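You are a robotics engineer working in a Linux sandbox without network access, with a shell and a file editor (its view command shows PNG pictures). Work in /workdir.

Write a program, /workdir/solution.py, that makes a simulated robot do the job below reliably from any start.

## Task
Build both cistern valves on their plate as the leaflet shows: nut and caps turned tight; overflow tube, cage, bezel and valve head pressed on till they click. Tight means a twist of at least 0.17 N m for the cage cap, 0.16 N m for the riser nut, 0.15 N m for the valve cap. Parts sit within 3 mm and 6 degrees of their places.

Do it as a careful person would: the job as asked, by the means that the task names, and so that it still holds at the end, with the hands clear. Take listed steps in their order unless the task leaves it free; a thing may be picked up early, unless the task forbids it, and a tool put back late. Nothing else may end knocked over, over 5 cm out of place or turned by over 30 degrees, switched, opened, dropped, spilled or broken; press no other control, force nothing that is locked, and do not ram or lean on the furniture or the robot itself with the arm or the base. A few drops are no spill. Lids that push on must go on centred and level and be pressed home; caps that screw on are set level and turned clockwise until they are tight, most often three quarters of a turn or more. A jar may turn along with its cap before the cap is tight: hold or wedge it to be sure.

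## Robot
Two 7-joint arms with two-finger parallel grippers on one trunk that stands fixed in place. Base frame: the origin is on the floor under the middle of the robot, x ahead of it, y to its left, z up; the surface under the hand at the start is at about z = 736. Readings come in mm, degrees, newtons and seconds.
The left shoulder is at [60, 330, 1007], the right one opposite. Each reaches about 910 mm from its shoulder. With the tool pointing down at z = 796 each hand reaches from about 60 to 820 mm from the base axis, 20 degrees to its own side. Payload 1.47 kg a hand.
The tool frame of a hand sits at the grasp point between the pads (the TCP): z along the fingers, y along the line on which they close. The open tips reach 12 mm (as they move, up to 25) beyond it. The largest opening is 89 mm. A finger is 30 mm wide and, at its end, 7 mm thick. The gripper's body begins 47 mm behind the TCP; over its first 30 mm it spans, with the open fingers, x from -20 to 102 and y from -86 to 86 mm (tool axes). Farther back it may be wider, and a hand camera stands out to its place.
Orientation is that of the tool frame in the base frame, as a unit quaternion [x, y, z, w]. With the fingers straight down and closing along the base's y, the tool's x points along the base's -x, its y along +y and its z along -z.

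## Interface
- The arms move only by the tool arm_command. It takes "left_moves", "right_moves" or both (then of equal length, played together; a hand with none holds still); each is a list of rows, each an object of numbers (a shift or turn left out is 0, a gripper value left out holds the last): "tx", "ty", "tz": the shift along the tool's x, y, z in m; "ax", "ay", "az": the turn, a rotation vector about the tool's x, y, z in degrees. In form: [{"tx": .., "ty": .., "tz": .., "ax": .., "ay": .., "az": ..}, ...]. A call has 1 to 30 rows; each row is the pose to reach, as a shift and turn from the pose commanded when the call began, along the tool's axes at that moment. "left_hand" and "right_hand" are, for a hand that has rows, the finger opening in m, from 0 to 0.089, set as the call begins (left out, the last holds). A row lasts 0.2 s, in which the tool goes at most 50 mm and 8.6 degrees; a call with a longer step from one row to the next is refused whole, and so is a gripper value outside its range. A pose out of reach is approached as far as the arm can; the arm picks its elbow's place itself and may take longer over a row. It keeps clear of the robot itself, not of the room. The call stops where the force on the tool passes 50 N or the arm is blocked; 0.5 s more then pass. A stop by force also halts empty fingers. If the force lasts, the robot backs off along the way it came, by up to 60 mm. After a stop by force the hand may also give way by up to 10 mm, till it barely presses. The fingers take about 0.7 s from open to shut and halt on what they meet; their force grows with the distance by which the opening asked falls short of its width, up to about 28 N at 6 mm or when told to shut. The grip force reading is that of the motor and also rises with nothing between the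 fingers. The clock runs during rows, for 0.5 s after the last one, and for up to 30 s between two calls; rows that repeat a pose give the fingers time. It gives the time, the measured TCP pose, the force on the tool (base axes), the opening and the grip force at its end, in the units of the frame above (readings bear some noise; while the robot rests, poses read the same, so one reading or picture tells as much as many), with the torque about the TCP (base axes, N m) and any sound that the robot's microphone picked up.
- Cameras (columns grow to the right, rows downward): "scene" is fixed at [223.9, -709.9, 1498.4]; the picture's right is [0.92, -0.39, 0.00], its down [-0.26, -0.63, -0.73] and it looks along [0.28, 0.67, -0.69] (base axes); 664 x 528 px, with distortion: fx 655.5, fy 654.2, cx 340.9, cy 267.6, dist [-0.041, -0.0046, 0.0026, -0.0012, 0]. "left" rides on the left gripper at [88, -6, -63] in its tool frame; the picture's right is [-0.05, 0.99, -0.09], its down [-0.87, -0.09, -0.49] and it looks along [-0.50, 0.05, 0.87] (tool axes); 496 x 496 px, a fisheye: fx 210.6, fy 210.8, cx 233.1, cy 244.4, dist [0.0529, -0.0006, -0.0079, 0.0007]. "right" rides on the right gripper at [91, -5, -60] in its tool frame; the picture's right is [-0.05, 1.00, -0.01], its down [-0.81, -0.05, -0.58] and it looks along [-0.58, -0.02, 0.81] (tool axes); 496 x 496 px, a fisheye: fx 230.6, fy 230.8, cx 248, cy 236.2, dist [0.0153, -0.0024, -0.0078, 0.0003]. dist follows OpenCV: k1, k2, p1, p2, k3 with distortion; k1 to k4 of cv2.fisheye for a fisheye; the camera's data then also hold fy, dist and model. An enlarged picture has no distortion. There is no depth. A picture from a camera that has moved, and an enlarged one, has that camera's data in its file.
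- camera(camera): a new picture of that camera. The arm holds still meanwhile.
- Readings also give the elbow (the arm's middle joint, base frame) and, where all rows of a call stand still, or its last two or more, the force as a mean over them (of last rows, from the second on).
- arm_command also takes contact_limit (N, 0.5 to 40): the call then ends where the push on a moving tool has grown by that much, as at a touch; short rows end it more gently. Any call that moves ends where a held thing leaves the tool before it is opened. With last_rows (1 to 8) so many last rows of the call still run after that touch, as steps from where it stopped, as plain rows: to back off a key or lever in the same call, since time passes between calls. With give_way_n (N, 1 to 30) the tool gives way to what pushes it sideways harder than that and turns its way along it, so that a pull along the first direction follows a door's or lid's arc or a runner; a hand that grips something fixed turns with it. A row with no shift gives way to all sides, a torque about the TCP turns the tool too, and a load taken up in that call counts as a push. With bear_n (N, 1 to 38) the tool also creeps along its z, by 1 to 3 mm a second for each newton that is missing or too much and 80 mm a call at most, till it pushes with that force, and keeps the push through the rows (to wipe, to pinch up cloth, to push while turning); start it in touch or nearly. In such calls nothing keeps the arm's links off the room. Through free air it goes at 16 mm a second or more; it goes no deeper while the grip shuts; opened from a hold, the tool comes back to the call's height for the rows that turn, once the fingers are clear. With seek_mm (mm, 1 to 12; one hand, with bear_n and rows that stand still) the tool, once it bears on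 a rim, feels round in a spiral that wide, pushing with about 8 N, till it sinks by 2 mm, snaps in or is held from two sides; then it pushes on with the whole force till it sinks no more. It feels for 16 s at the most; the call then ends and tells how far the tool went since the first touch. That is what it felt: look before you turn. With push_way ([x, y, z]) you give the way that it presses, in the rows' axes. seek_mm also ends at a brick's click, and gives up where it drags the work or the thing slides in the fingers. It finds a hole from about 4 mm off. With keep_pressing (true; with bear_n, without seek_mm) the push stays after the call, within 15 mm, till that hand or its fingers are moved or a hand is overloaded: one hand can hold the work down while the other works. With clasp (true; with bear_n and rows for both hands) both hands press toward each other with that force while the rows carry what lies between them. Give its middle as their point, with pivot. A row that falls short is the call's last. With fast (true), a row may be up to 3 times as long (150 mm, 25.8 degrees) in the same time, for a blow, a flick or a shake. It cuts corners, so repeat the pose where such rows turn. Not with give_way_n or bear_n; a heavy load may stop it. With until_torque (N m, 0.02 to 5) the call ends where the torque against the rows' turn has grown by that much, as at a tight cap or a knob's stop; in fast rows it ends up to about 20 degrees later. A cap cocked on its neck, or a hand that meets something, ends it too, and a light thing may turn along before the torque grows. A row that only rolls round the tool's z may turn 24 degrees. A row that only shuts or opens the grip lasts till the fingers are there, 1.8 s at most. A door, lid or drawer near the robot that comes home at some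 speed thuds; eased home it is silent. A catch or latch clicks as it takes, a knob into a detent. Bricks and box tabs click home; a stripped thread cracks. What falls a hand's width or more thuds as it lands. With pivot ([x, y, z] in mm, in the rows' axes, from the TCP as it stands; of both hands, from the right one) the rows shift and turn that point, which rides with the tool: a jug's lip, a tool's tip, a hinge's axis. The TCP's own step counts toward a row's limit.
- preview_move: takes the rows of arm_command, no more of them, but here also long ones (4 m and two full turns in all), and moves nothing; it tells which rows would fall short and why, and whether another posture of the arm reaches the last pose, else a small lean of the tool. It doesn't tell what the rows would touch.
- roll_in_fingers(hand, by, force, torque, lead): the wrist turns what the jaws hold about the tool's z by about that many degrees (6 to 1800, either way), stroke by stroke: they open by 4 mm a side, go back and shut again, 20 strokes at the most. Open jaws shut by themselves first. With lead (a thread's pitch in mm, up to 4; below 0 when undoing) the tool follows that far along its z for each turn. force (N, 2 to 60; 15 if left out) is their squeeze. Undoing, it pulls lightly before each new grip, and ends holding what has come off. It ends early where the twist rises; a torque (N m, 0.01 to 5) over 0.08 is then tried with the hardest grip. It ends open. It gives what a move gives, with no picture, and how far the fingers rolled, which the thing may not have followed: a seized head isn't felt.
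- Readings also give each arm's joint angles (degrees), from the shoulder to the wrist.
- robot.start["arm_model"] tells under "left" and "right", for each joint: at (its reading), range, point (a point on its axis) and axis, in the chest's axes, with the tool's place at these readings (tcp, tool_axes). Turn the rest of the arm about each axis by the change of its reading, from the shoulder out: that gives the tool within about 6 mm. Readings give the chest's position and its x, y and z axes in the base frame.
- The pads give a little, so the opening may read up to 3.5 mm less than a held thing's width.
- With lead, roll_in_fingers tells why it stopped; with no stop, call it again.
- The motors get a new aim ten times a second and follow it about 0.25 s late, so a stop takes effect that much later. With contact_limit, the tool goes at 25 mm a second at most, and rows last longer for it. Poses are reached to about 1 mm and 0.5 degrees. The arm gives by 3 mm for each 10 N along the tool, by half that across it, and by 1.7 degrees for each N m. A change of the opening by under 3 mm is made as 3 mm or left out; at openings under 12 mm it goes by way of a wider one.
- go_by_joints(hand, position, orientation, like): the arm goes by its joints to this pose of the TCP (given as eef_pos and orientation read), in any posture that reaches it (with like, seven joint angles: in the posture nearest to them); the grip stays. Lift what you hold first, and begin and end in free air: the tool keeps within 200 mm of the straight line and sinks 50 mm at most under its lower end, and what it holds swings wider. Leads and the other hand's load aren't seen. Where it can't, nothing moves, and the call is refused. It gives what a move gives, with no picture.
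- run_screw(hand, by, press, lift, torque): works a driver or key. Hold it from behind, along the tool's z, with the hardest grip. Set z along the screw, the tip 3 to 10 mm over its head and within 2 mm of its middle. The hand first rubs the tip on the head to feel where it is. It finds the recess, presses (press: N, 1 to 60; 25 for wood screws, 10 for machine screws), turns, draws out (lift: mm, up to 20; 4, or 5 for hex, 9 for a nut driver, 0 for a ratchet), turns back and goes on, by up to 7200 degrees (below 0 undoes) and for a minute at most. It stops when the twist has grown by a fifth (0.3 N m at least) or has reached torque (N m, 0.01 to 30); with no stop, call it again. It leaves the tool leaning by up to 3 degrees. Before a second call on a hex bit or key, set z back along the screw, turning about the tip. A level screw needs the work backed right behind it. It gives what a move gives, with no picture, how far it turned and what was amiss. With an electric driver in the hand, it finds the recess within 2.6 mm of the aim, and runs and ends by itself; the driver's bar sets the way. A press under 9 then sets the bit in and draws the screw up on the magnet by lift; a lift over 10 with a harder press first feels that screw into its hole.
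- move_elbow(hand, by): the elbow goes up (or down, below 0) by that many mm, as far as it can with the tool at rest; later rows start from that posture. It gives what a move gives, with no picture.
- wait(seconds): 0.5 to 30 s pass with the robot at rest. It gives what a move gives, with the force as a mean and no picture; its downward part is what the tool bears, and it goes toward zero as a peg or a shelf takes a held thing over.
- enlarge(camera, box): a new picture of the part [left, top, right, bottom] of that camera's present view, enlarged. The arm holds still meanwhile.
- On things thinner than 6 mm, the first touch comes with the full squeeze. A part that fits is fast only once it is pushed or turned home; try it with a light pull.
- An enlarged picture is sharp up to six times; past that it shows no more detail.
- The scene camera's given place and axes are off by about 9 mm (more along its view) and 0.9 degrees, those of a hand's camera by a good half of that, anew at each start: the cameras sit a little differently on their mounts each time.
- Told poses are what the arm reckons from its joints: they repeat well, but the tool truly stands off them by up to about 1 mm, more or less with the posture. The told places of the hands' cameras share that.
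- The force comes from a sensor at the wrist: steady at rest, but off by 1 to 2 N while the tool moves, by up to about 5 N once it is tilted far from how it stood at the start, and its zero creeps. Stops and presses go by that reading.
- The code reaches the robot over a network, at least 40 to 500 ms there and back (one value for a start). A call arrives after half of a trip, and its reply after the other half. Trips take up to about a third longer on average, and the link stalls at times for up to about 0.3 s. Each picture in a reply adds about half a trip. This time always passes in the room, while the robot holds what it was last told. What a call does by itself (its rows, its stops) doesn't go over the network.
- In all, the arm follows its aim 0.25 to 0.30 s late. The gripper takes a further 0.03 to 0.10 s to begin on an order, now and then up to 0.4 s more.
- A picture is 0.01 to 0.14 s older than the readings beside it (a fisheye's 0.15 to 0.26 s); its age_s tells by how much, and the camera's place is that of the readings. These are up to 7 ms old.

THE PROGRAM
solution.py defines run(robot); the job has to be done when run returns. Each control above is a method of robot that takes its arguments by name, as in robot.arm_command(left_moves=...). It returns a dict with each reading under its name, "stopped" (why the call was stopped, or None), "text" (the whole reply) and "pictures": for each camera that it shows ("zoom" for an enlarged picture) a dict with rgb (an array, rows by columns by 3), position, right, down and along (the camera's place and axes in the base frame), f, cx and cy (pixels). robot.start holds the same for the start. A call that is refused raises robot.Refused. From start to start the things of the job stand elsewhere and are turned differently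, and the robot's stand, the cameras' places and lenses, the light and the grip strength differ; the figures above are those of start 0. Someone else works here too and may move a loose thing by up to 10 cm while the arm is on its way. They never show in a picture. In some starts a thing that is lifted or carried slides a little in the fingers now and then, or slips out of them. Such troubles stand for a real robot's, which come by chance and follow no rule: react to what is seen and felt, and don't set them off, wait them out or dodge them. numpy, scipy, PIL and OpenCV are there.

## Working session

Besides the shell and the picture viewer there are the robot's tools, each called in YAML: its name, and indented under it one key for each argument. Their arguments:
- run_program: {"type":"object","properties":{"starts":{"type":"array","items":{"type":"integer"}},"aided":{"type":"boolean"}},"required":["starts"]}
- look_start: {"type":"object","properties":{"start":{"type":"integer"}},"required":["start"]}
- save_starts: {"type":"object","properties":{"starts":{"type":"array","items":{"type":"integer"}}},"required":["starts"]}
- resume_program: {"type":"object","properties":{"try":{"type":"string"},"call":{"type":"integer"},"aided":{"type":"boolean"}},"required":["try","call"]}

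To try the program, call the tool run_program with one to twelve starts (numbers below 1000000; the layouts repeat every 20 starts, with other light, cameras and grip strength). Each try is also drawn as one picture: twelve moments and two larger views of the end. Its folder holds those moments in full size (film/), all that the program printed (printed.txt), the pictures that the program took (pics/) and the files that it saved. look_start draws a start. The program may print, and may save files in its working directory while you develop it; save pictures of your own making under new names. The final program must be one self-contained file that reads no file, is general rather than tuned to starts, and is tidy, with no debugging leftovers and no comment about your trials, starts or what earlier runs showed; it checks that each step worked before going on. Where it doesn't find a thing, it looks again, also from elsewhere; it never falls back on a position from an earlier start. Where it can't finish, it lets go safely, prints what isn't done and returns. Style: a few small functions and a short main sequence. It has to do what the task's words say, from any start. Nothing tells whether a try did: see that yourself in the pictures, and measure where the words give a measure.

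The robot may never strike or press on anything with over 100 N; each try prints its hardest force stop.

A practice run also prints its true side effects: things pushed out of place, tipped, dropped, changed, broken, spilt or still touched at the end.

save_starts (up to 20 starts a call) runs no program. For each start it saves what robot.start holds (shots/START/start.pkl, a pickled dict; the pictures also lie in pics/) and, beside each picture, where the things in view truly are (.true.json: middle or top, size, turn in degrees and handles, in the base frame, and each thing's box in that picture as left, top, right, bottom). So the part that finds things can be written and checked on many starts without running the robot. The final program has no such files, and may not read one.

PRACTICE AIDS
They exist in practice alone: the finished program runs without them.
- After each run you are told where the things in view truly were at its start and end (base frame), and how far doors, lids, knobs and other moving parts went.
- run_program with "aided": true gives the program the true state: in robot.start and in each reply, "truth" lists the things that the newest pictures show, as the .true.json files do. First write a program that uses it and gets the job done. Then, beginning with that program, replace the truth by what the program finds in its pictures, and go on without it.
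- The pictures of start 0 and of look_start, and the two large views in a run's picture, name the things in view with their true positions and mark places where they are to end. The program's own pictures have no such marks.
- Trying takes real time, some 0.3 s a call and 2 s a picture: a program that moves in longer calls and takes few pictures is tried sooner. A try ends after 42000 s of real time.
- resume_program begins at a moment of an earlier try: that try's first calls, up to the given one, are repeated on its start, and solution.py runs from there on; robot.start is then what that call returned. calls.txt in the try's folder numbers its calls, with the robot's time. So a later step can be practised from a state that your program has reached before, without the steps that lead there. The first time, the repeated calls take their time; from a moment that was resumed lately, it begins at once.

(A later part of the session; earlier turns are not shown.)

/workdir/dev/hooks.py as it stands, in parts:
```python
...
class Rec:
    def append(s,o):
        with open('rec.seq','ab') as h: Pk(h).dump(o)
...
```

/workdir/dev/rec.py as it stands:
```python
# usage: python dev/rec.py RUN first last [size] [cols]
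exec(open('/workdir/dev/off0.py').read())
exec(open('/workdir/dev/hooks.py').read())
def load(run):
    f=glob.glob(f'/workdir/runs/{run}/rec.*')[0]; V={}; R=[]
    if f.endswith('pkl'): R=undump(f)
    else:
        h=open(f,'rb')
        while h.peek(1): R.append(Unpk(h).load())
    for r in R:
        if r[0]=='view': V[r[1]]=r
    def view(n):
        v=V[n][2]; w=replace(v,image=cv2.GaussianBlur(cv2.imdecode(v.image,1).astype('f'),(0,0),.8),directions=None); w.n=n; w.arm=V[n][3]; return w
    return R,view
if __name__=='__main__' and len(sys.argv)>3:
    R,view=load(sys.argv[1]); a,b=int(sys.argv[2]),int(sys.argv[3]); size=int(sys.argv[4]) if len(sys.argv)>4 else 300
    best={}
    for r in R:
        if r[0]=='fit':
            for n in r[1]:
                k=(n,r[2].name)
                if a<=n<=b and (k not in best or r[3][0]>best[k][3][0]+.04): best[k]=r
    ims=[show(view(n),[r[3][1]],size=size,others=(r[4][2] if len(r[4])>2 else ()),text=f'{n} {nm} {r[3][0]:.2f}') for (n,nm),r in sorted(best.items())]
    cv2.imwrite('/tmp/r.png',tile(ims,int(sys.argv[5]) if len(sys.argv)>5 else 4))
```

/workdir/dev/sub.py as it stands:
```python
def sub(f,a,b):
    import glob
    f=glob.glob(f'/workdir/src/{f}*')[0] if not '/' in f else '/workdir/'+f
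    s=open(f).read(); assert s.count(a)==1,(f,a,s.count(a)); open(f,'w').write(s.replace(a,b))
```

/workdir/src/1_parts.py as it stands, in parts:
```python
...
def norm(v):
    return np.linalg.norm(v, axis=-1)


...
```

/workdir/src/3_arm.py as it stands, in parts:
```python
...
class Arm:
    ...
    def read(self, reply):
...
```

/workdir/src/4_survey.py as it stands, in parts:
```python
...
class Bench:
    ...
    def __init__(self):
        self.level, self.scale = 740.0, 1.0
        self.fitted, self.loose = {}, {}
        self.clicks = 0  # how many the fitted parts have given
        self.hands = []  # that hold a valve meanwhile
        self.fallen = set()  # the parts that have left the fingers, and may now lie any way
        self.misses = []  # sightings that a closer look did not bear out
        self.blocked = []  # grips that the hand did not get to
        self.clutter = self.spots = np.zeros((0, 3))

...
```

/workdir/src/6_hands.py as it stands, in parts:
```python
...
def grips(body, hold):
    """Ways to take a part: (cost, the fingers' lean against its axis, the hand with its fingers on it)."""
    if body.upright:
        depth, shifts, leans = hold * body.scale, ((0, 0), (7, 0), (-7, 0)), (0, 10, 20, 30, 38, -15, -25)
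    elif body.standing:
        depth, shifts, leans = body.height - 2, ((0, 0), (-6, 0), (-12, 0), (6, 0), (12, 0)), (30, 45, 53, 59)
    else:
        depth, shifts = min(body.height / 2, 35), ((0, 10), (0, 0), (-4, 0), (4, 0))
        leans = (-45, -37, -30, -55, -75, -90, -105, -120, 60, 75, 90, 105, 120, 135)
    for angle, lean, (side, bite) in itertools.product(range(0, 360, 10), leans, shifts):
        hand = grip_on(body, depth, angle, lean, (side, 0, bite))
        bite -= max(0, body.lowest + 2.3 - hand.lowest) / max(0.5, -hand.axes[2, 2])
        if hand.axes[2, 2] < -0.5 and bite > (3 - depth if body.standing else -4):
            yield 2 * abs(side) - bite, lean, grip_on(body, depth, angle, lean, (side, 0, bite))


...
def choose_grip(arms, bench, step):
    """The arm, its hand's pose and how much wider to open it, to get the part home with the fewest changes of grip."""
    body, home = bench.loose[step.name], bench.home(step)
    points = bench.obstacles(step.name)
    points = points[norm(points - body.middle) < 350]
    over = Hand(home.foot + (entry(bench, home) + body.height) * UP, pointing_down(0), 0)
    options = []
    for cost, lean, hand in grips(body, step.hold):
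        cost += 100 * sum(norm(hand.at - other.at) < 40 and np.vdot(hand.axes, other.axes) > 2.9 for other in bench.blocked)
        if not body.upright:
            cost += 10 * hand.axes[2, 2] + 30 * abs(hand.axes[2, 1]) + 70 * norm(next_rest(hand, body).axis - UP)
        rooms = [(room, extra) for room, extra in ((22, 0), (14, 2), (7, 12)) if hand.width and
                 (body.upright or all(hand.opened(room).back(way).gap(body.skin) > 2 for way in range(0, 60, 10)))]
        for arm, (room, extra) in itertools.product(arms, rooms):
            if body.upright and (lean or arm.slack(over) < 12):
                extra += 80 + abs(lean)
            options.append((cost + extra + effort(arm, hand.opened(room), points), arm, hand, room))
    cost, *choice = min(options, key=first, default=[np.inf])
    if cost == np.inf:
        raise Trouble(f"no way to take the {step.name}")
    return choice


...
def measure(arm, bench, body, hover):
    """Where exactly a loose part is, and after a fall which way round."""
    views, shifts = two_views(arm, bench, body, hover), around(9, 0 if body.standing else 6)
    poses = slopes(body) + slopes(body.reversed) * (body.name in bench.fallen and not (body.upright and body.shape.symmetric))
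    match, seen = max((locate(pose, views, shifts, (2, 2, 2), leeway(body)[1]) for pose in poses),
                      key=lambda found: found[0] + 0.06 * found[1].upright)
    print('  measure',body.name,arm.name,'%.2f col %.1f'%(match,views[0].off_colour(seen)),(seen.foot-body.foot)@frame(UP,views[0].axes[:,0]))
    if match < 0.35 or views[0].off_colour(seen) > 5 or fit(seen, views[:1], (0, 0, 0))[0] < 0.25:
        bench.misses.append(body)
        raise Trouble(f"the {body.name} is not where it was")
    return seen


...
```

View /tmp/r.png

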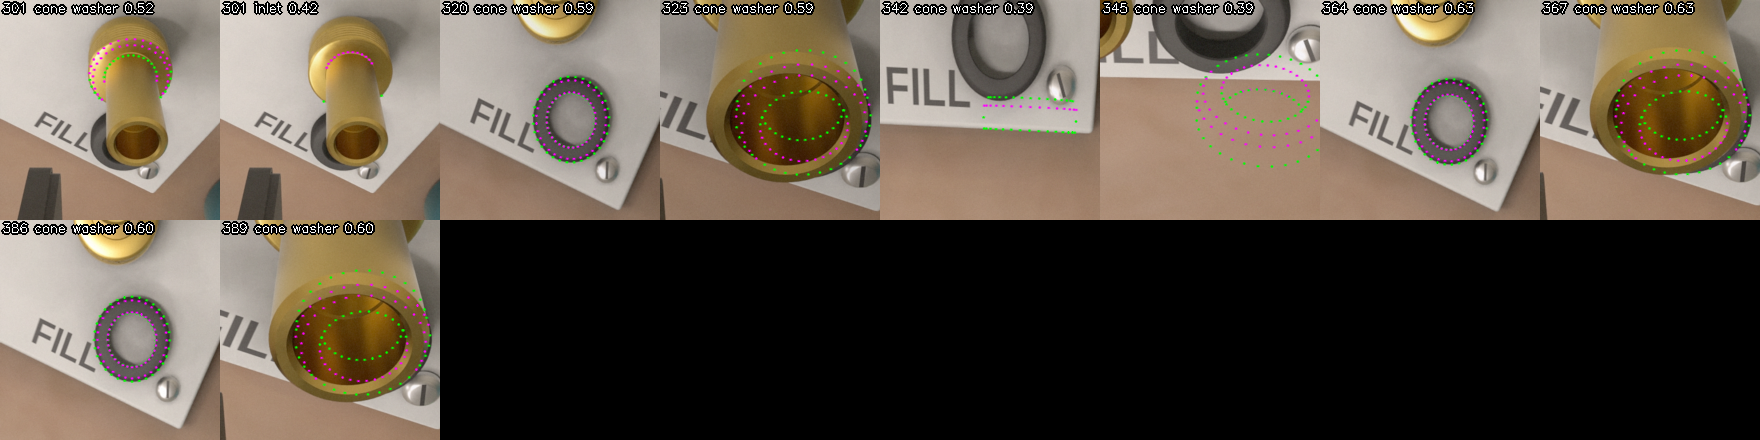

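```bash
cd /workdir && python - <<'E'
exec(open('dev/sub.py').read())
sub('6_','''        depth, shifts, leans = body.height - 2, ((0, 0), (-6, 0), (-12, 0), (6, 0), (12, 0)), (30, 45, 53, 59)''','''        depth, shifts, leans = body.height - 2, ((0, 0), (6, 0), (12, 0), (17.5, 3)), (30, 45, 53, 59)''')
sub('6_','''        bench.misses.append(body)
''','''        bench.misses.append(body)
        bench.blocked.append(replace(hover, at=body.middle))
''')
sub('6_','''norm(hand.at - other.at) < 40 and np.vdot(hand.axes, other.axes) > 2.9 for''','''norm(hand.at - other.at) < 50 and np.vdot(hand.axes, other.axes) > 2.7 for''')
sub('4_','''# grips that the hand did not get to''','''# grips that the hand did not get to, or from which the part did not show''')
E
timeout 500 python dev/gr.py inv 2>&1 | sed 's/ room22//g; s/ w[0-9]*//g; s/ [0-9]*s |/ |/g; s/lean//g; s/tilt//g'
```

```text
coneasher inv l 30 >180 30 | l 30 >180 30 | l 30 >180 30 | l 30 >180 30 | l 30 >180 30 | FAIL
outlet seal inv l 30 >180 30 | l 30 >180 30 | l 30 >180 30 | l 30 >180 30 | l 30 >180 30 | FAIL
grit filter inv r 53 >90 37 | l 15 >15 60 | l 0 | OK
overflow tube inv r 45 >94 41 | r 39 >0 55 | l 0 | OK
riser pipe inv l 45 >92 43 | l 32 >0 60 | l 0 | OK
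riser nut inv l 45 >90 45 | l 30 >0 60 | l 0 | OK
float stop inv l 30 >15 45 | l 0 | OK
fill float inv l 30 >0 60 | l 0 | OK
valve cage inv noay to take the valve cage
valve head inv l 53 >81 46 | r 44 >0 37 | l 0 | OK
cage cap inv l 45 >90 45 | l 30 >0 60 | l 0 | OK
diaphragm inv l 30 >127 23 | l 22 >45 60 | l 0 | OK
button bezel inv l 45 >88 47 | r 58 >0 30 | l 0 | OK
valve cap inv l 45 >90 45 | r 53 >0 37 | l 0 | OK
centre button inv l 30 >0 60 | l 0 | OK
```

```bash
cd /workdir && ls && ls runs | tail -8 && wc -l src/* && cat build.sh && cat dev/m_a.py && cat dev/hooks.py
```

```text
build.sh
dev
mont.py
pics
runs
shots
solution.py
src
start0
truth.py
061_start48
061_start49
061_start50
061_start56
061_start59
062_start25
063_start25
064_start40
  316 src/1_parts.py
  152 src/2_vision.py
  314 src/3_arm.py
  150 src/4_survey.py
  140 src/5_work.py
  243 src/6_hands.py
  215 src/7_fit.py
  106 src/8_main.py
 1636 total
#!/bin/bash
# build.sh [dev main file]
cd /workdir; cat src/[0-9]_*.py > solution.py
if [ -n "$1" ]; then cat dev/hooks.py "$@" >> solution.py; fi
python -c "import runpy; runpy.run_path('/workdir/solution.py')" && wc -l solution.py
STATE=None; N=19
def run(robot):
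    arms=None
    try:
        robot,arms,bench=begin(robot,STATE)
        for step in LEAFLET[:N]:
            if step.name in bench.fitted: continue
            save(robot,arms,bench,step.name)
            install(arms,bench,step)
        save(robot,arms,bench,'end')
    except Exception:
        traceback.print_exc(file=sys.stdout)
    try:
        free_hands(arms,bench); make_way(arms,None,bench)
    except Exception:
        traceback.print_exc(file=sys.stdout)
    print(' '*4000)

# ======================= dev hooks
import pickle, time, traceback, io, sys
np.set_printoptions(precision=2,suppress=True,linewidth=200)
class Spy:
    def __init__(s,robot,n=0): s.r=robot; s.start=robot.start; s.Refused=robot.Refused; s.n=n; s.clock=0; s.loud=s.quiet=False
    def __getattr__(s,name):
        f=getattr(s.r,name)
        def call(**kw):
            r=f(**kw); s.n+=1; s.clock=r.get('clock',s.clock); s.last=r
            if name=='go_by_joints': print('  #%d untwist'%s.n,kw['hand'],r[kw['hand']+'_joint angles'],r['stopped'])
            if 'out of reach' in r.get('text',''): print('  #%d'%s.n,[l[:5]+l[57:] for l in r['text'].split('\n') if 'out of reach' in l],r['left_joint angles' if 'left_moves' in kw else 'right_joint angles'])
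            if name in('arm_command','roll_in_fingers','wait') and (r['stopped'] or r.get('heard') or not s.quiet and not any(f.name in('screw','release') for f in traceback.extract_stack())):
                a=kw.get('hand') or ('left' if 'left_moves' in kw else 'right' if 'right_moves' in kw else s.a); s.a=a
                o={k:(round(v,4) if isinstance(v,float) else v) for k,v in kw.items() if not k.endswith('_moves') and k not in('pivot','push_way')}
                extra={k:v for k,v in r.items() if not k.startswith(('left','right','chest','stopped')) and k not in('text','pictures','clock','truth','stops so far')}
                if extra or s.loud or (o and 'contact_limit' not in o and len(kw.get(a+'_moves',[]))<2) or r['stopped'] or 'sound' in r['text']:
                    extra={k:v for k,v in r.items() if not k.startswith(('left','right','chest')) and k not in('text','pictures','clock','truth','stops so far') and not k.startswith('stopped')}
                    print(f'  #{s.n} {s.clock:.0f}s',name[:4],a[0],o,len(kw.get(a+'_moves',[])),r[a+'_eef_pos'],'F',r[a+'_force'],'M',r[a+'_moment'],'w',r[a+'_grip_width'],r[a+'_grip_force'],(r['stopped'] or '')[:75],extra or '')
            return r
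        return call
class Rec:
    def append(s,o):
        with open('rec.seq','ab') as h: Pk(h).dump(o)
REC=Rec(); CLS={c.__name__:c for c in (Body,Hand,View,Bench,Step,Stencil)}
class Pk(pickle.Pickler):
    def persistent_id(s,o): return o.__name__ if isinstance(o,type) and o.__name__ in CLS else None
class Unpk(pickle.Unpickler):
    def persistent_load(s,n): return CLS[n]
def dump(o,f):
    with open(f,'wb') as h: Pk(h).dump(o)
def undump(f): return Unpk(open(f,'rb')).load()
def bs(b): return f'{b.name} {b.foot} ax{np.degrees(b.axis[:2]) if b.upright else b.axis} s{b.scale:.3f}'
def wrapf(owner,name,after):
    g=owner if isinstance(owner,dict) else None
    f=g[name] if g else getattr(owner,name)
    def w(*a,**k):
        r=f(*a,**k); after(r,*a,**k); return r
    if g: g[name]=w
    else: setattr(owner,name,w)
def _enl(v,arm,*a):
    v.n=arm.robot.n; REC.append(('view',v.n,replace(v,image=cv2.imencode('.png',arm.robot.last['pictures']['zoom']['rgb'])[1]),arm.name,arm.robot.last.get('truth')))
def _ov(v,arm,level): v.n=-arm.robot.n; REC.append(('mosaic',v.n,level))
def _fit(r,body,views,*a,**k):
    if all(v.n>0 for v in views):
        REC.append(('fit',[v.n for v in views],body,r,a,k))
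        if sys._getframe(2).f_code.co_name not in('locate','measure'): print('  fit',[v.n for v in views],f'{r[0]:.2f}',bs(r[1]))
def _stock(r,bench,views,*a,**k):
    REC.append(('stock',[v.n for v in views],dict(bench.__dict__,loose=dict(bench.loose),fitted=dict(bench.fitted))))
    print('stock',len(bench.loose),'level %.1f scale %.3f'%(bench.level,bench.scale),'; '.join(f'{b.name} {b.middle.round()}' for b in bench.loose.values()))
def hook():
    G=globals()
    wrapf(Arm,'enlarge',_enl); wrapf(Arm,'overview',_ov); wrapf(G,'fit',_fit); wrapf(Bench,'take_stock',_stock)
    _p=Arm.press
    def press(arm,*a):
        z=[]; f=arm.follow
        def fo(*a,**k):
            r=f(*a,**k); z.append('%.1f:%.0f(%.0f)%s'%(arm.hand.at[2],arm.force[2],norm(arm.force[:2]),arm.reply.get('heard',''))); return r
        arm.follow=fo; p=arm.hand.at
        try: return _p(arm,*a)
        finally: del arm.follow; print('  press #%d'%arm.robot.n,np.array(a),' '.join(z),'drift',(arm.hand.at-p)[:2])
    Arm.press=press
    _l=lower
    def low(arm,hand,*a):
        z=[]; f=arm.follow; F=arm.force
        def fo(*a,**k):
            r=f(*a,**k); e=arm.hand.at-hand.at; z.append('%.1f<%.1f>%.0f(%.0f)'%(e[2],norm(e[:2]),(arm.force-F)[2],norm((arm.force-F)[:2]))); return r
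        arm.follow=fo
        try: return _l(arm,hand,*a)
        finally: del arm.follow; print('  lower #%d'%arm.robot.n,np.array(a),' '.join(z).replace('-0(','0(').replace('0(0)',''),'end',((arm.hand.at-hand.at)@hand.axes)[:2])
    G['lower']=low
    wrapf(G,'locate',lambda r,b,vs,*a:(REC.append(('locate',[v.n for v in vs],b,r,a)),print('  fit loc',[v.n for v in vs],'%.2f'%r[0],bs(r[1]),r[1].foot-b.foot)))
    wrapf(G,'calibrate',lambda r,arm,*a:print('cal',arm.name,arm.mount,bs(r)))
    wrapf(G,'inspect',lambda r,arm,bench,step,*a:tru(arm.robot,bench,step.name))
    wrapf(G,'choose_spot',lambda r,arm,*a:print(' spot',r.at,arm.attitude(r)))
    wrapf(Arm,'seek',lambda r,arm:print('  seek',r,arm.hand.at))
    wrapf(G,'feel_table',lambda r,arm,b:print('datum',arm.name,arm.datum,arm.hand.at))
    wrapf(G,'choose_grip',lambda r,arms,*a:print(' grip',r[0].name,r[1].at,r[0].attitude(r[1]),'w %.1f'%r[1].width,r[2]))
    wrapf(G,'sees_load',lambda r,arm,*a:print('  held',arm.held.foot,np.degrees(arm.held.axis[:2]),[((arm.load.middle-x['centre']).round(1).tolist(),x.get('tilt')) for x in arm.robot.last.get('truth') or [] if x['name']==arm.held.name],'q',arm.reply[arm.name+'_joint angles']))
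def save(robot,arms,bench,tag):
    dump((robot.n,[{k:v for k,v in a.__dict__.items() if k not in('robot','reply')} for a in arms],bench),f'state{robot.n}.pkl')
    print(f'== {tag} at call {robot.n}, {robot.clock:.0f}s',flush=True)
def begin(robot,state=None):
    hook(); robot=Spy(robot)
    if state is None:
        arms,bench=[Arm(robot,'left'),Arm(robot,'right')],Bench(); get_ready(arms,bench)
    else:
        robot.n,ds,bench=undump(state); arms=[]; bench.hands=[]; bench.__dict__={**Bench().__dict__,**bench.__dict__}
        r=robot.start if 'left_eef_pos' in robot.start and 'right_eef_pos' in robot.start else None
        if r is None: robot.a='left'; r=robot.wait(seconds=.5)
        for d in ds:
            a=Arm.__new__(Arm); a.__dict__.update(d); a.robot=robot; a.clicks=0; a.read(r); arms.append(a)
    return robot,arms,bench

def tru(robot,bench,name):
    for x in robot.last.get('truth') or []:
        if x['name']==name: print(' TRUE',name,x['centre'],'yaw',x.get('yaw'),'tilt',x.get('tilt'),'levels',(np.array(x['foot_top_z'])-bench.level)/bench.scale-10)
```

```bash
cd /workdir && cat src/1_parts.py src/2_vision.py
```

```text
"""Builds the fill valve and the flush valve on their plate, in the leaflet's order.

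Every part is a body of revolution. It is found, and later measured in the hand, by fitting its
outline to the edges in the hand cameras' pictures. Units: mm, degrees, newtons, base frame.
"""
import itertools
from contextlib import suppress
from dataclasses import dataclass, replace

import cv2
import numpy as np
from scipy import ndimage
from scipy.interpolate import make_interp_spline
from scipy.spatial import ConvexHull, cKDTree
from scipy.spatial.transform import Rotation

UP = np.array([0, 0, 1.0])
FLAT = np.array([1, 1, 0.0])


class Trouble(Exception):
    """A step did not go as it should."""


# ---------------------------------------------------------------- geometry

def norm(v):
    return np.linalg.norm(v, axis=-1)


def unit(v):
    return v / np.maximum(norm(v), 1e-9)[..., None]


def turn(vector):
    return Rotation.from_rotvec(vector, degrees=True).as_matrix()


def turn_vector(matrix):
    return Rotation.from_matrix(matrix).as_rotvec(degrees=True)


def swing(a, b):
    """The shortest turn from direction a to direction b, as a vector."""
    axis = np.cross(a, b)
    return unit(axis) * np.degrees(np.arctan2(norm(axis), a @ b))


def heading(angle):
    return np.array([np.cos(np.radians(angle)), np.sin(np.radians(angle)), 0])


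def bearing(v):
    return np.degrees(np.arctan2(v[1], v[0]))


def wrap(angle, period=360):
    return (angle + period / 2) % period - period / 2


def frame(z, x):
    y = unit(np.cross(z, x))
    return np.array([np.cross(y, unit(z)), y, unit(z)]).T


def grid(xs, ys, zs):
    return np.stack(np.meshgrid(xs, ys, zs, indexing="ij"), -1).reshape(-1, 3)


# ---------------------------------------------------------------- the parts

class Shape:
    """A body of revolution, from closed sections of (radius, height[, chamfer]) corners.

    Apart from its outline, it may have places that it rests on when lying, and ones to keep clear of.
    """

    def __init__(self, *sections, rests_on=(), keep_clear=()):
        loops = []
        for section in sections:
            points = np.array([corner[:2] for corner in section], float)
            loop = []
            for a, b, c, corner in zip(np.roll(points, 1, 0), points, np.roll(points, -1, 0), section):
                loop += [b + corner[2] * unit(end - b) for end in (a, c)] if corner[2:] else [b]
            loops.append(np.array(loop))
        self.corner = np.vstack(loops)
        self.side = np.vstack([np.roll(loop, -1, 0) - loop for loop in loops])
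        self.normal = unit(self.side)[:, ::-1] * [1, -1]
        self.last_normal = unit(np.vstack([loop - np.roll(loop, 1, 0) for loop in loops]))[:, ::-1] * [1, -1]
        self.radius, self.height = self.corner.max(0)
        self.hull = ConvexHull([*self.corner, *rests_on])
        self.skin = np.array([r * heading(angle) + z * UP
                              for r, z in (*self.along_sides(np.ceil(norm(self.side) / 6))[1], *keep_clear)
                              for angle in np.linspace(0, 360, int(r) + 2)[1:]])
        self.symmetric = cKDTree(self.corner).query(abs(self.corner - [0, self.height]))[0].max() < 1.8

    def along_sides(self, counts):
        counts = counts.astype(int)
        side = np.repeat(np.arange(len(counts)), counts)
        share = np.concatenate([(np.arange(n) + 0.5) / max(n, 1) for n in counts])
        return side, self.corner[side] + share[:, None] * self.side[side]

    def radius_between(self, low, high):
        ends = np.sort([self.corner[:, 1], self.corner[:, 1] + self.side[:, 1]], 0)
        return self.corner[(ends[1] > low) & (ends[0] < high), 0].max()

    def hides(self, points, eye):
        """Which lines of sight from the points to the eye pass through the shape."""
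        ray, start = unit(eye - points)[:, None], points[:, None]
        (r0, z0), (dr, dz) = self.corner.T, self.side.T
        dz = np.where(abs(dz) < 0.01, 0.01, dz)
        r, dr = r0 + dr / dz * (start[..., 2] - z0), dr / dz * ray[..., 2]
        a = (ray * ray) @ FLAT - dr * dr + 1e-12
        b = (ray * start) @ FLAT - r * dr
        square = b * b - a * ((start * start) @ FLAT - r * r)
        way = (np.sqrt(abs(square)) * np.array([1, -1])[:, None, None] - b) / a
        share = (start[..., 2] + way * ray[..., 2] - z0) / dz
        return ((square > 0) & (way > 0.3) & (share > 0) & (share < 1)).any((0, 2))

    def outline(self, distance, height, count):
        """Points and tangents of the edges seen from (distance, 0, height), and which are contours."""
        angle = np.arange(count) * 2 * np.pi / count
        cos, sin = np.cos(angle), np.sin(angle)
        r, z = self.corner.T[..., None]
        one, other = [n[:, :1] * (distance * cos - r) + n[:, 1:] * (height - z) > 0
                      for n in (self.normal, self.last_normal)]
        i, j = np.nonzero((one | other) & (r > 0))
        edges = [np.c_[r[i, 0] * cos[j], r[i, 0] * sin[j], z[i, 0], -sin[j], cos[j], 0 * j, (one ^ other)[i, j]]]
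        i, at = self.along_sides(np.where(self.normal[:, 0] > 0.3, norm(self.side) * count / 120, 0))
        (r, z), (dr, dz) = at.T, unit(self.side[i]).T
        cos = (r + dr / dz * (height - z)) / max(distance, 1e-6)
        for sin in np.sqrt(abs(1 - cos * cos)) * [[1], [-1]]:
            edges.append(np.c_[r * cos, r * sin, z, dr * cos, dr * sin, dz, r > 0][abs(cos) < 1])
        edges = np.vstack(edges)
        edges = edges[~self.hides(edges[:, :3], np.array([distance, 0, height]))]
        return edges[:, :3], edges[:, 3:6], edges[:, 6] > 0


def ring(inner, outer, height, chamfer=0.8):
    return Shape([(inner, 0, chamfer), (outer, 0, chamfer), (outer, height), (inner, height)])


SHAPES = {
    "seat": Shape([(30, 6), (30, 0), (35.7, 0), (35.7, 8), (32.55, 8), (32.55, 16.15, 1.3), (28.5, 16.15, 1.8),
                   (28.5, 6.15), (19.18, 6.15)]),
    "outlet": Shape([(0, 6), (19.18, 6.15), (0, 6.15)]),
    "inlet": Shape([(0, 0), (15.2, 0), (15.2, 18.1), (8.7, 18.1), (8.7, 56.6), (6.5, 56.6), (6.5, 18), (0, 18)]),
    "cone washer": Shape([(9.25, 0, 0.6), (14.4, 0), (14.4, 5.5), (13.15, 7.55), (9.25, 7.55)]),
    "outlet seal": Shape([(11.1, 0), (27.75, 0, 1.2), (27.75, 3.7), (14.25, 3.7), (14.25, 17.1), (11.1, 17.1, 0.85)]),
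    "grit filter": Shape([(0, 0), (5.55, 0, 0.9), (5.55, 11.4), (8.05, 11.4, 0.5), (8.05, 20.8), (6.5, 20.8),
                          (0, 20.8)]),
    "overflow tube": Shape([(7, 0), (10.55, 0, 0.7), (10.55, 11.8), (13.5, 11.8), (13.5, 23), (18.3, 23, 0.4),
                            (18.3, 26.5), (13.5, 26.5), (13.5, 103.9, 1), (11.5, 103.9), (11.5, 14), (7, 14)]),
    "riser pipe": Shape([(9.15, 0, 0.85), (14.8, 0), (14.8, 3.15), (12.3, 3.15), (12.3, 90, 0.75), (9.15, 90)]),
    "half flush float": ring(14, 21.15, 25),
    "riser nut": Shape([(15.75, 0, 0.8), (19.55, 0), (19.55, 22.7, 0.9), (12.8, 22.7), (12.8, 19.6), (15.75, 19.6)]),
    "float spacer": ring(14, 17.3, 17.1),
    "float stop": ring(13.05, 16.5, 13.3),
    "full flush float": ring(14, 21.15, 17.1),
    "fill float": ring(13, 25.95, 40, 1.45),
    "valve cage": Shape([(32.6, 0, 0.6), (35.6, 0), (35.6, 10.5), (32.6, 10.5)],
                        [(22.45, 37.1), (25, 37.1), (25, 98.5), (20.85, 107.5), (20.85, 117.3), (18.3, 117.3),
                         (18.3, 102.5), (22.45, 98)], rests_on=[(45.5, 5)], keep_clear=[(53, 0), (53, 10)]),
    "valve head": Shape([(12.7, 0, 0.85), (15.85, 0), (15.85, 12.6), (18.2, 14.6), (18.2, 28.7, 0.6),
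                         (15.2, 28.7, 0.5), (15.2, 18.6), (0, 18.6), (0, 13.2), (12.7, 13.2)]),
    "cage cap": Shape([(21.5, 0, 0.9), (24.95, 0), (24.95, 14.5), (13.5, 14.5), (13.5, 23.95, 0.8), (7.95, 23.95),
                       (7.95, 11.1), (21.5, 11.1)]),
    "diaphragm": Shape([(0, 0), (14.45, 0, 1.2), (14.45, 4), (6.15, 4), (6.15, 15.2), (0, 15.2)]),
    "button bezel": Shape([(14.7, 0), (17.35, 0), (17.35, 9.3), (23.2, 11.5), (23.2, 27.2), (23.75, 27.2),
                           (23.75, 28.7), (20.5, 28.7), (20.5, 13.2), (0, 13.2), (0, 9.5), (14.7, 9.5)]),
    "valve cap": Shape([(18.75, 0, 0.8), (21.95, 0), (21.95, 17.1, 1.2), (0, 17.1), (0, 14.5), (18.75, 14.5)]),
    "ring button": ring(11.15, 19.2, 22.8),
    "centre button": Shape([(0, 0), (10.55, 0, 0.8), (10.55, 26.3, 1.3), (0, 26.3)]),
}
TINTS = {  # log red/green and log blue/green against the plate; the other parts are white, grey or black
    "outlet seal": (0.9, -0.15), "grit filter": (-0.27, -0.33), "half flush float": (-0.17, 0.33),
    "float spacer": (0.3, -1.15), "float stop": (0.6, -0.6), "full flush float": (-0.34, -0.5),
    "fill float": (-0.43, -0.07), "diaphragm": (0.9, -0.2), "valve cap": (-0.44, 0.48), "ring button": (0.17, -0.16),
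}
RUBBER = {"cone washer": (2, 2.9), "outlet seal": (3, 12)}  # by how much the fingers may squeeze them
PITCH = 2  # of the threads


@dataclass(frozen=True)
class Step:
    """One part's turn in the leaflet."""
    name: str
    post: str  # what it is centred on
    level: float  # its lower face above the plate, once home
    hold: float  # how far below its top the fingertips reach
    rest: float = 0  # how far above home it stops by itself
    push: float = 4  # N that it may take to go home
    clicks: bool = False
    torque: float = 0  # N m, if it screws on
    neck: float = 0  # how far up inside it the bore narrows to its post


LEAFLET = [
    Step("cone washer", "inlet", 19, 6.5, 0, 10),
    Step("outlet seal", "outlet", 7, 12.5, 10, 22),
    Step("grit filter", "inlet", 45.6, 7.5, 7, 36),
    Step("overflow tube", "outlet seal", 12.6, 30, 5, 42, clicks=True),
    Step("riser pipe", "inlet", 26.6, 30),
    Step("half flush float", "overflow tube", 41, 9),
    Step("riser nut", "riser pipe", 10.6, 7, 13, torque=0.16, neck=19.6),
    Step("float spacer", "overflow tube", 66.2, 13),
    Step("float stop", "riser pipe", 33.7, 6),
    Step("full flush float", "overflow tube", 83.3, 13),
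    Step("fill float", "riser pipe", 47.4, 25),
    Step("valve cage", "seat", 8.6, 45, 2, 42, clicks=True),
    Step("valve head", "riser pipe", 102.4, 16, 10.5, 42, clicks=True),
    Step("cage cap", "valve cage", 115.4, 15, 4, torque=0.17),
    Step("diaphragm", "valve head", 121.6, 5.5),
    Step("button bezel", "cage cap", 130.5, 16, 2.5, 42, clicks=True),
    Step("valve cap", "valve head", 123.4, 6.5, 4, torque=0.15),
    Step("ring button", "button bezel", 143.8, 6),
    Step("centre button", "ring button", 143.8, 6),
]


@dataclass(frozen=True)
class Body:
    """A part at a place: the middle of its lower face, the way to its top, and the kit's size."""
    name: str
    foot: np.ndarray
    axis: np.ndarray
    scale: float
    squash: tuple = (0, 0, 0)  # which way, and by what share, the fingers flatten it

    @property
    def shape(self):
        return SHAPES[self.name]

    @property
    def height(self):
        return self.shape.height * self.scale

    @property
    def radius(self):
        return self.shape.radius * self.scale

    @property
    def middle(self):
        return self.foot + self.axis * self.height / 2

    @property
    def top(self):
        return self.foot + self.axis * self.height

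    @property
    def lowest(self):
        return self.foot[2] + self.scale * (self.shape.hull.points @ [-norm(self.axis[:2]), self.axis[2]]).min()

    @property
    def upright(self):
        return self.axis[2] > 0.9

    @property
    def rights_itself(self):
        """Whether it would fall back on its lower face if let go on the table."""
        return self.axis[2] > np.cos(np.radians(48 * self.radius / self.height))

    @property
    def standing(self):
        return abs(self.axis[2]) > 0.9

    @property
    def reversed(self):
        return self.spun(180 * (heading(0) if self.standing else UP))

    @property
    def axes(self):
        return frame(self.axis, np.array([0.7, 0.3, 0.65]))

    @property
    def skin(self):
        return self.foot + self.scale * self.shape.skin @ self.axes.T

    def moved(self, shift, rotation=np.eye(3)):
        return replace(self, foot=rotation @ self.foot + shift, axis=rotation @ self.axis, squash=rotation @ self.squash)

    def spun(self, vector):
        return self.moved(-self.middle).moved(self.middle, turn(vector))

    def lowered_to(self, level):
        return self.moved((level - self.lowest) * UP)

    def hides(self, points, eye):
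        own = self.axes / self.scale
        return self.shape.hides((points - self.foot) @ own, (eye - self.foot) @ own)

    def outline(self, eye, count):
        axes = frame(self.axis, eye - self.foot + 1e-6)
        distance, _, height = (eye - self.foot) @ axes / self.scale
        points, tangents, contour = self.shape.outline(distance, height, count)
        axes = axes - np.outer(self.squash, unit(np.array(self.squash)) @ axes)
        return self.foot + self.scale * points @ axes.T, tangents @ axes.T, contour


@dataclass(frozen=True)
class Stencil:
    """Hides all that the body doesn't."""
    body: Body

    def hides(self, points, eye):
        return ~self.body.hides(points, eye)


def lying(name, scale, angles):
    """The part at rest on its side, with its middle over the origin and its top toward each of the angles."""
    shape = SHAPES[name]
    hull, weight = shape.hull, [0, shape.skin[:, 2].mean()]
    for (across, along, offset), ends in zip(hull.equations, hull.points[hull.simplices]):
        if across > 0.5 and np.prod((ends - weight) @ [-along, across]) < 0:
            for axis in (across * heading(angle) - along * UP for angle in angles):
                yield Body(name, -scale * (offset * UP + axis * FLAT * shape.height / 2), axis, scale)


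# ---------------------------------------------------------------- seeing

PIXEL = 0.6  # mm a pixel at which outlines are searched for


@dataclass(eq=False)
class View:
    """A pinhole picture, with the camera's place and what rides in front of it: the hand and its load."""
    image: np.ndarray
    eye: np.ndarray
    axes: np.ndarray
    focal: float
    centre: np.ndarray
    riders: list
    white: np.ndarray
    directions: np.ndarray = None

    def project(self, points):
        local = (points - self.eye) @ self.axes
        return local[..., :2] / local[..., 2:] * self.focal + self.centre

    def sample(self, image, points, outside=np.nan):
        return cv2.remap(image, self.project(points).astype("f"), None, cv2.INTER_LINEAR, borderValue=(outside,) * 3)

    def edge_map(self, near):
        """For each pixel, how clear an edge is and which way it runs (as a doubled angle)."""
        if self.directions is None:
            size = max(1, PIXEL * self.focal / ((near - self.eye) @ self.axes[:, 2]))
            image = cv2.GaussianBlur(self.image, (0, 0), 0.6 * size)
            slope = (cv2.Sobel(image, -1, 1, 0) + 1j * cv2.Sobel(image, -1, 0, 1)) * np.float32(size / 8)
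            square = np.nan_to_num((slope ** 2).sum(2) * (image.mean(2) + 25) ** -2)
            square /= abs(square) + 0.03 ** 2
            self.directions = cv2.GaussianBlur(np.dstack([square.real, square.imag]), (0, 0), size)
        return self.directions

    def shows(self, points, others=()):
        shown = (self.sample(self.image, points[None])[0, :, 0] >= 0) & ((points - self.eye) @ self.axes[:, 2] > 0)
        for thing in (*self.riders, *others):
            shown[shown] = ~thing.hides(points[shown], self.eye)
        return shown

    def outline(self, body, others=(), count=48):
        """The body's edge points that this view can show, their tangents and weights."""
        points, tangents, contour = body.outline(self.eye, count)
        shown = self.shows(points, others)
        return points[shown], tangents[shown], np.where(contour[shown], 1, 0.25)

    def edges(self, points, tangents, span):
        """The way across the outline at each point, how far off the nearest edge is, and how clear."""
        across = unit(np.cross(points - self.eye, tangents))
        step = max(span / 8, 0.6 * np.median((points - self.eye) @ self.axes[:, 2]) / self.focal)
        offsets = np.arange(-9, 10) * step
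        line = points[:, None] + offsets[:, None] * across[:, None]
        values = sum(self.sample(self.image, line + k * tangents[:, None]) for k in (-0.6, 0, 0.6)) / 3
        change = np.nan_to_num(norm(values[:, 2:] - values[:, :-2]) / (values.mean((1, 2))[:, None] + 25))
        a, b, c = change[:, :-2], change[:, 1:-1], change[:, 2:]
        peaks = b * (b >= np.maximum(a, c))
        best = np.arange(len(points)), (peaks * np.exp(-(offsets[2:-2] / span) ** 2)).argmax(1)
        fine = np.clip(0.5 * (c - a) / (2 * b - a - c + 1e-9), -1, 1)
        return across, offsets[2:-2][best[1]] + step * fine[best], np.minimum(peaks[best] / 0.08, 1) ** 2

    def tint(self, points):
        red, green, blue = np.log(np.median(np.nan_to_num(self.sample(self.image, points[None])[0]), 0) + 8)
        return np.array([red - green, blue - green])

    def off_colour(self, body, others=()):
        """How far the picture's colour is from the body's, in multiples of the usual spread."""
        points, tint = body.skin[self.shows(body.skin, (body, *others))], np.array(TINTS.get(body.name, (0.05, -0.05)))
        return norm(self.tint(points) - self.white - tint) / (0.08 + 0.25 * norm(tint)) if len(points) else 0


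def mosaic(views, level):
    """Joins pictures taken from one place into one that looks straight down."""
    eye = views[0].eye
    xs, ys = np.arange(360, -190, -PIXEL), np.arange(330, -330, -PIXEL)
    points = (grid(xs, ys, [level - eye[2]]) + eye).reshape(len(xs), len(ys), 3)
    inset = np.minimum(np.arange(496), np.arange(496)[::-1])
    feather = np.clip(np.minimum.outer(inset, inset) - 1, 0, 25).astype("f")
    image = total = 0
    for view in views:
        weight = view.sample(feather, points, 0)[..., None]
        image, total = image + weight * view.sample(view.image, points, 0), total + weight
    return View(image / np.where(total > 0, total, np.nan), eye, frame(-UP, heading(-90)), (eye[2] - level) / PIXEL,
                np.array([ys[0], xs[0]]) / PIXEL, views[0].riders, views[0].white)


def scan(body, views, shifts, others=()):
    """For each of the body's shifted places, how well the edges there run along its outline."""
    scores, total = np.zeros(len(shifts)), 10
    for view in views:
        points, tangents, weights = view.outline(body, others, 24)
        if len(points):
            way = (unit(view.project(points + tangents) - view.project(points)) @ [1, 1j]) ** 2
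            found = view.sample(view.edge_map(body.middle), points + shifts[:, None], 0)
            scores -= (found[..., 0] * way.real + found[..., 1] * way.imag) @ weights
            total += weights.sum()
    return scores / total


def search(body, views, shifts):
    """The best of the shifted places: (score, body)."""
    scores = scan(body, views, shifts)
    return scores.max(), body.moved(shifts[scores.argmax()])


def fit(body, views, shift, tilt=0, others=()):
    """Draws the outline onto the edges; gives the share of it that then lies on edges, and the body.

    Shift (to the picture's right, ahead, up) and tilt say how far off the first guess may be.
    """
    ways = np.kron(np.eye(2), frame(UP, views[0].axes[:, 0]))
    trust = ways / (np.array([*shift, tilt, tilt, tilt]) + 1e-3) ** 2 @ ways.T
    change, match = np.zeros(6), 0
    for span in (2, 1.4, 1, 0.7, 0.5, 0.5):
        matrix, vector, match, total = trust.copy(), -trust @ change, 0, 10
        for view in views:
            points, tangents, weights = view.outline(body, others)
            if len(points):
                across, offsets, clear = view.edges(points, tangents, span)
                slopes = np.c_[across, np.radians(np.cross(points - body.middle, across))]
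                match, total = match + weights @ (clear * np.exp(-(offsets / 0.5) ** 2)), total + weights.sum()
                weights = 4 * weights * clear / (1 + (3 * offsets / span) ** 2) ** 2
                matrix += slopes.T * weights @ slopes
                vector += slopes.T @ (weights * offsets)
        step = np.linalg.solve(matrix, vector)
        change, match = change + step, match / total
        axis = turn(step[3:6]) @ body.axis
        body = replace(body, foot=body.middle + step[:3] - axis * body.height / 2, axis=axis)
    return match, body


def locate(body, views, shifts, shift, tilt, others=()):
    """Fits the body where it is expected and at the likeliest of the shifted places: (match, body)."""
    scores, fits = scan(body, views, shifts, others), []
    for _ in range(5):
        best = shifts[scores.argmax()]
        scores[norm(shifts - best) < 1.3] = -1
        fits.append(fit(body.moved(best), views, shift, tilt, others))
    near, far = fit(body, views, shift, tilt, others), max(fits, key=first)
    return far if far[0] > near[0] + 0.05 else near


def around(reach, rise=0, step=1.0):
    """Shifts to all sides, and up and down."""
    ways = [step * np.arange(-(limit // step), limit // step + 1) for limit in (reach, reach, rise)]
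    return grid(*ways)


def first(pair):
    return pair[0]
```

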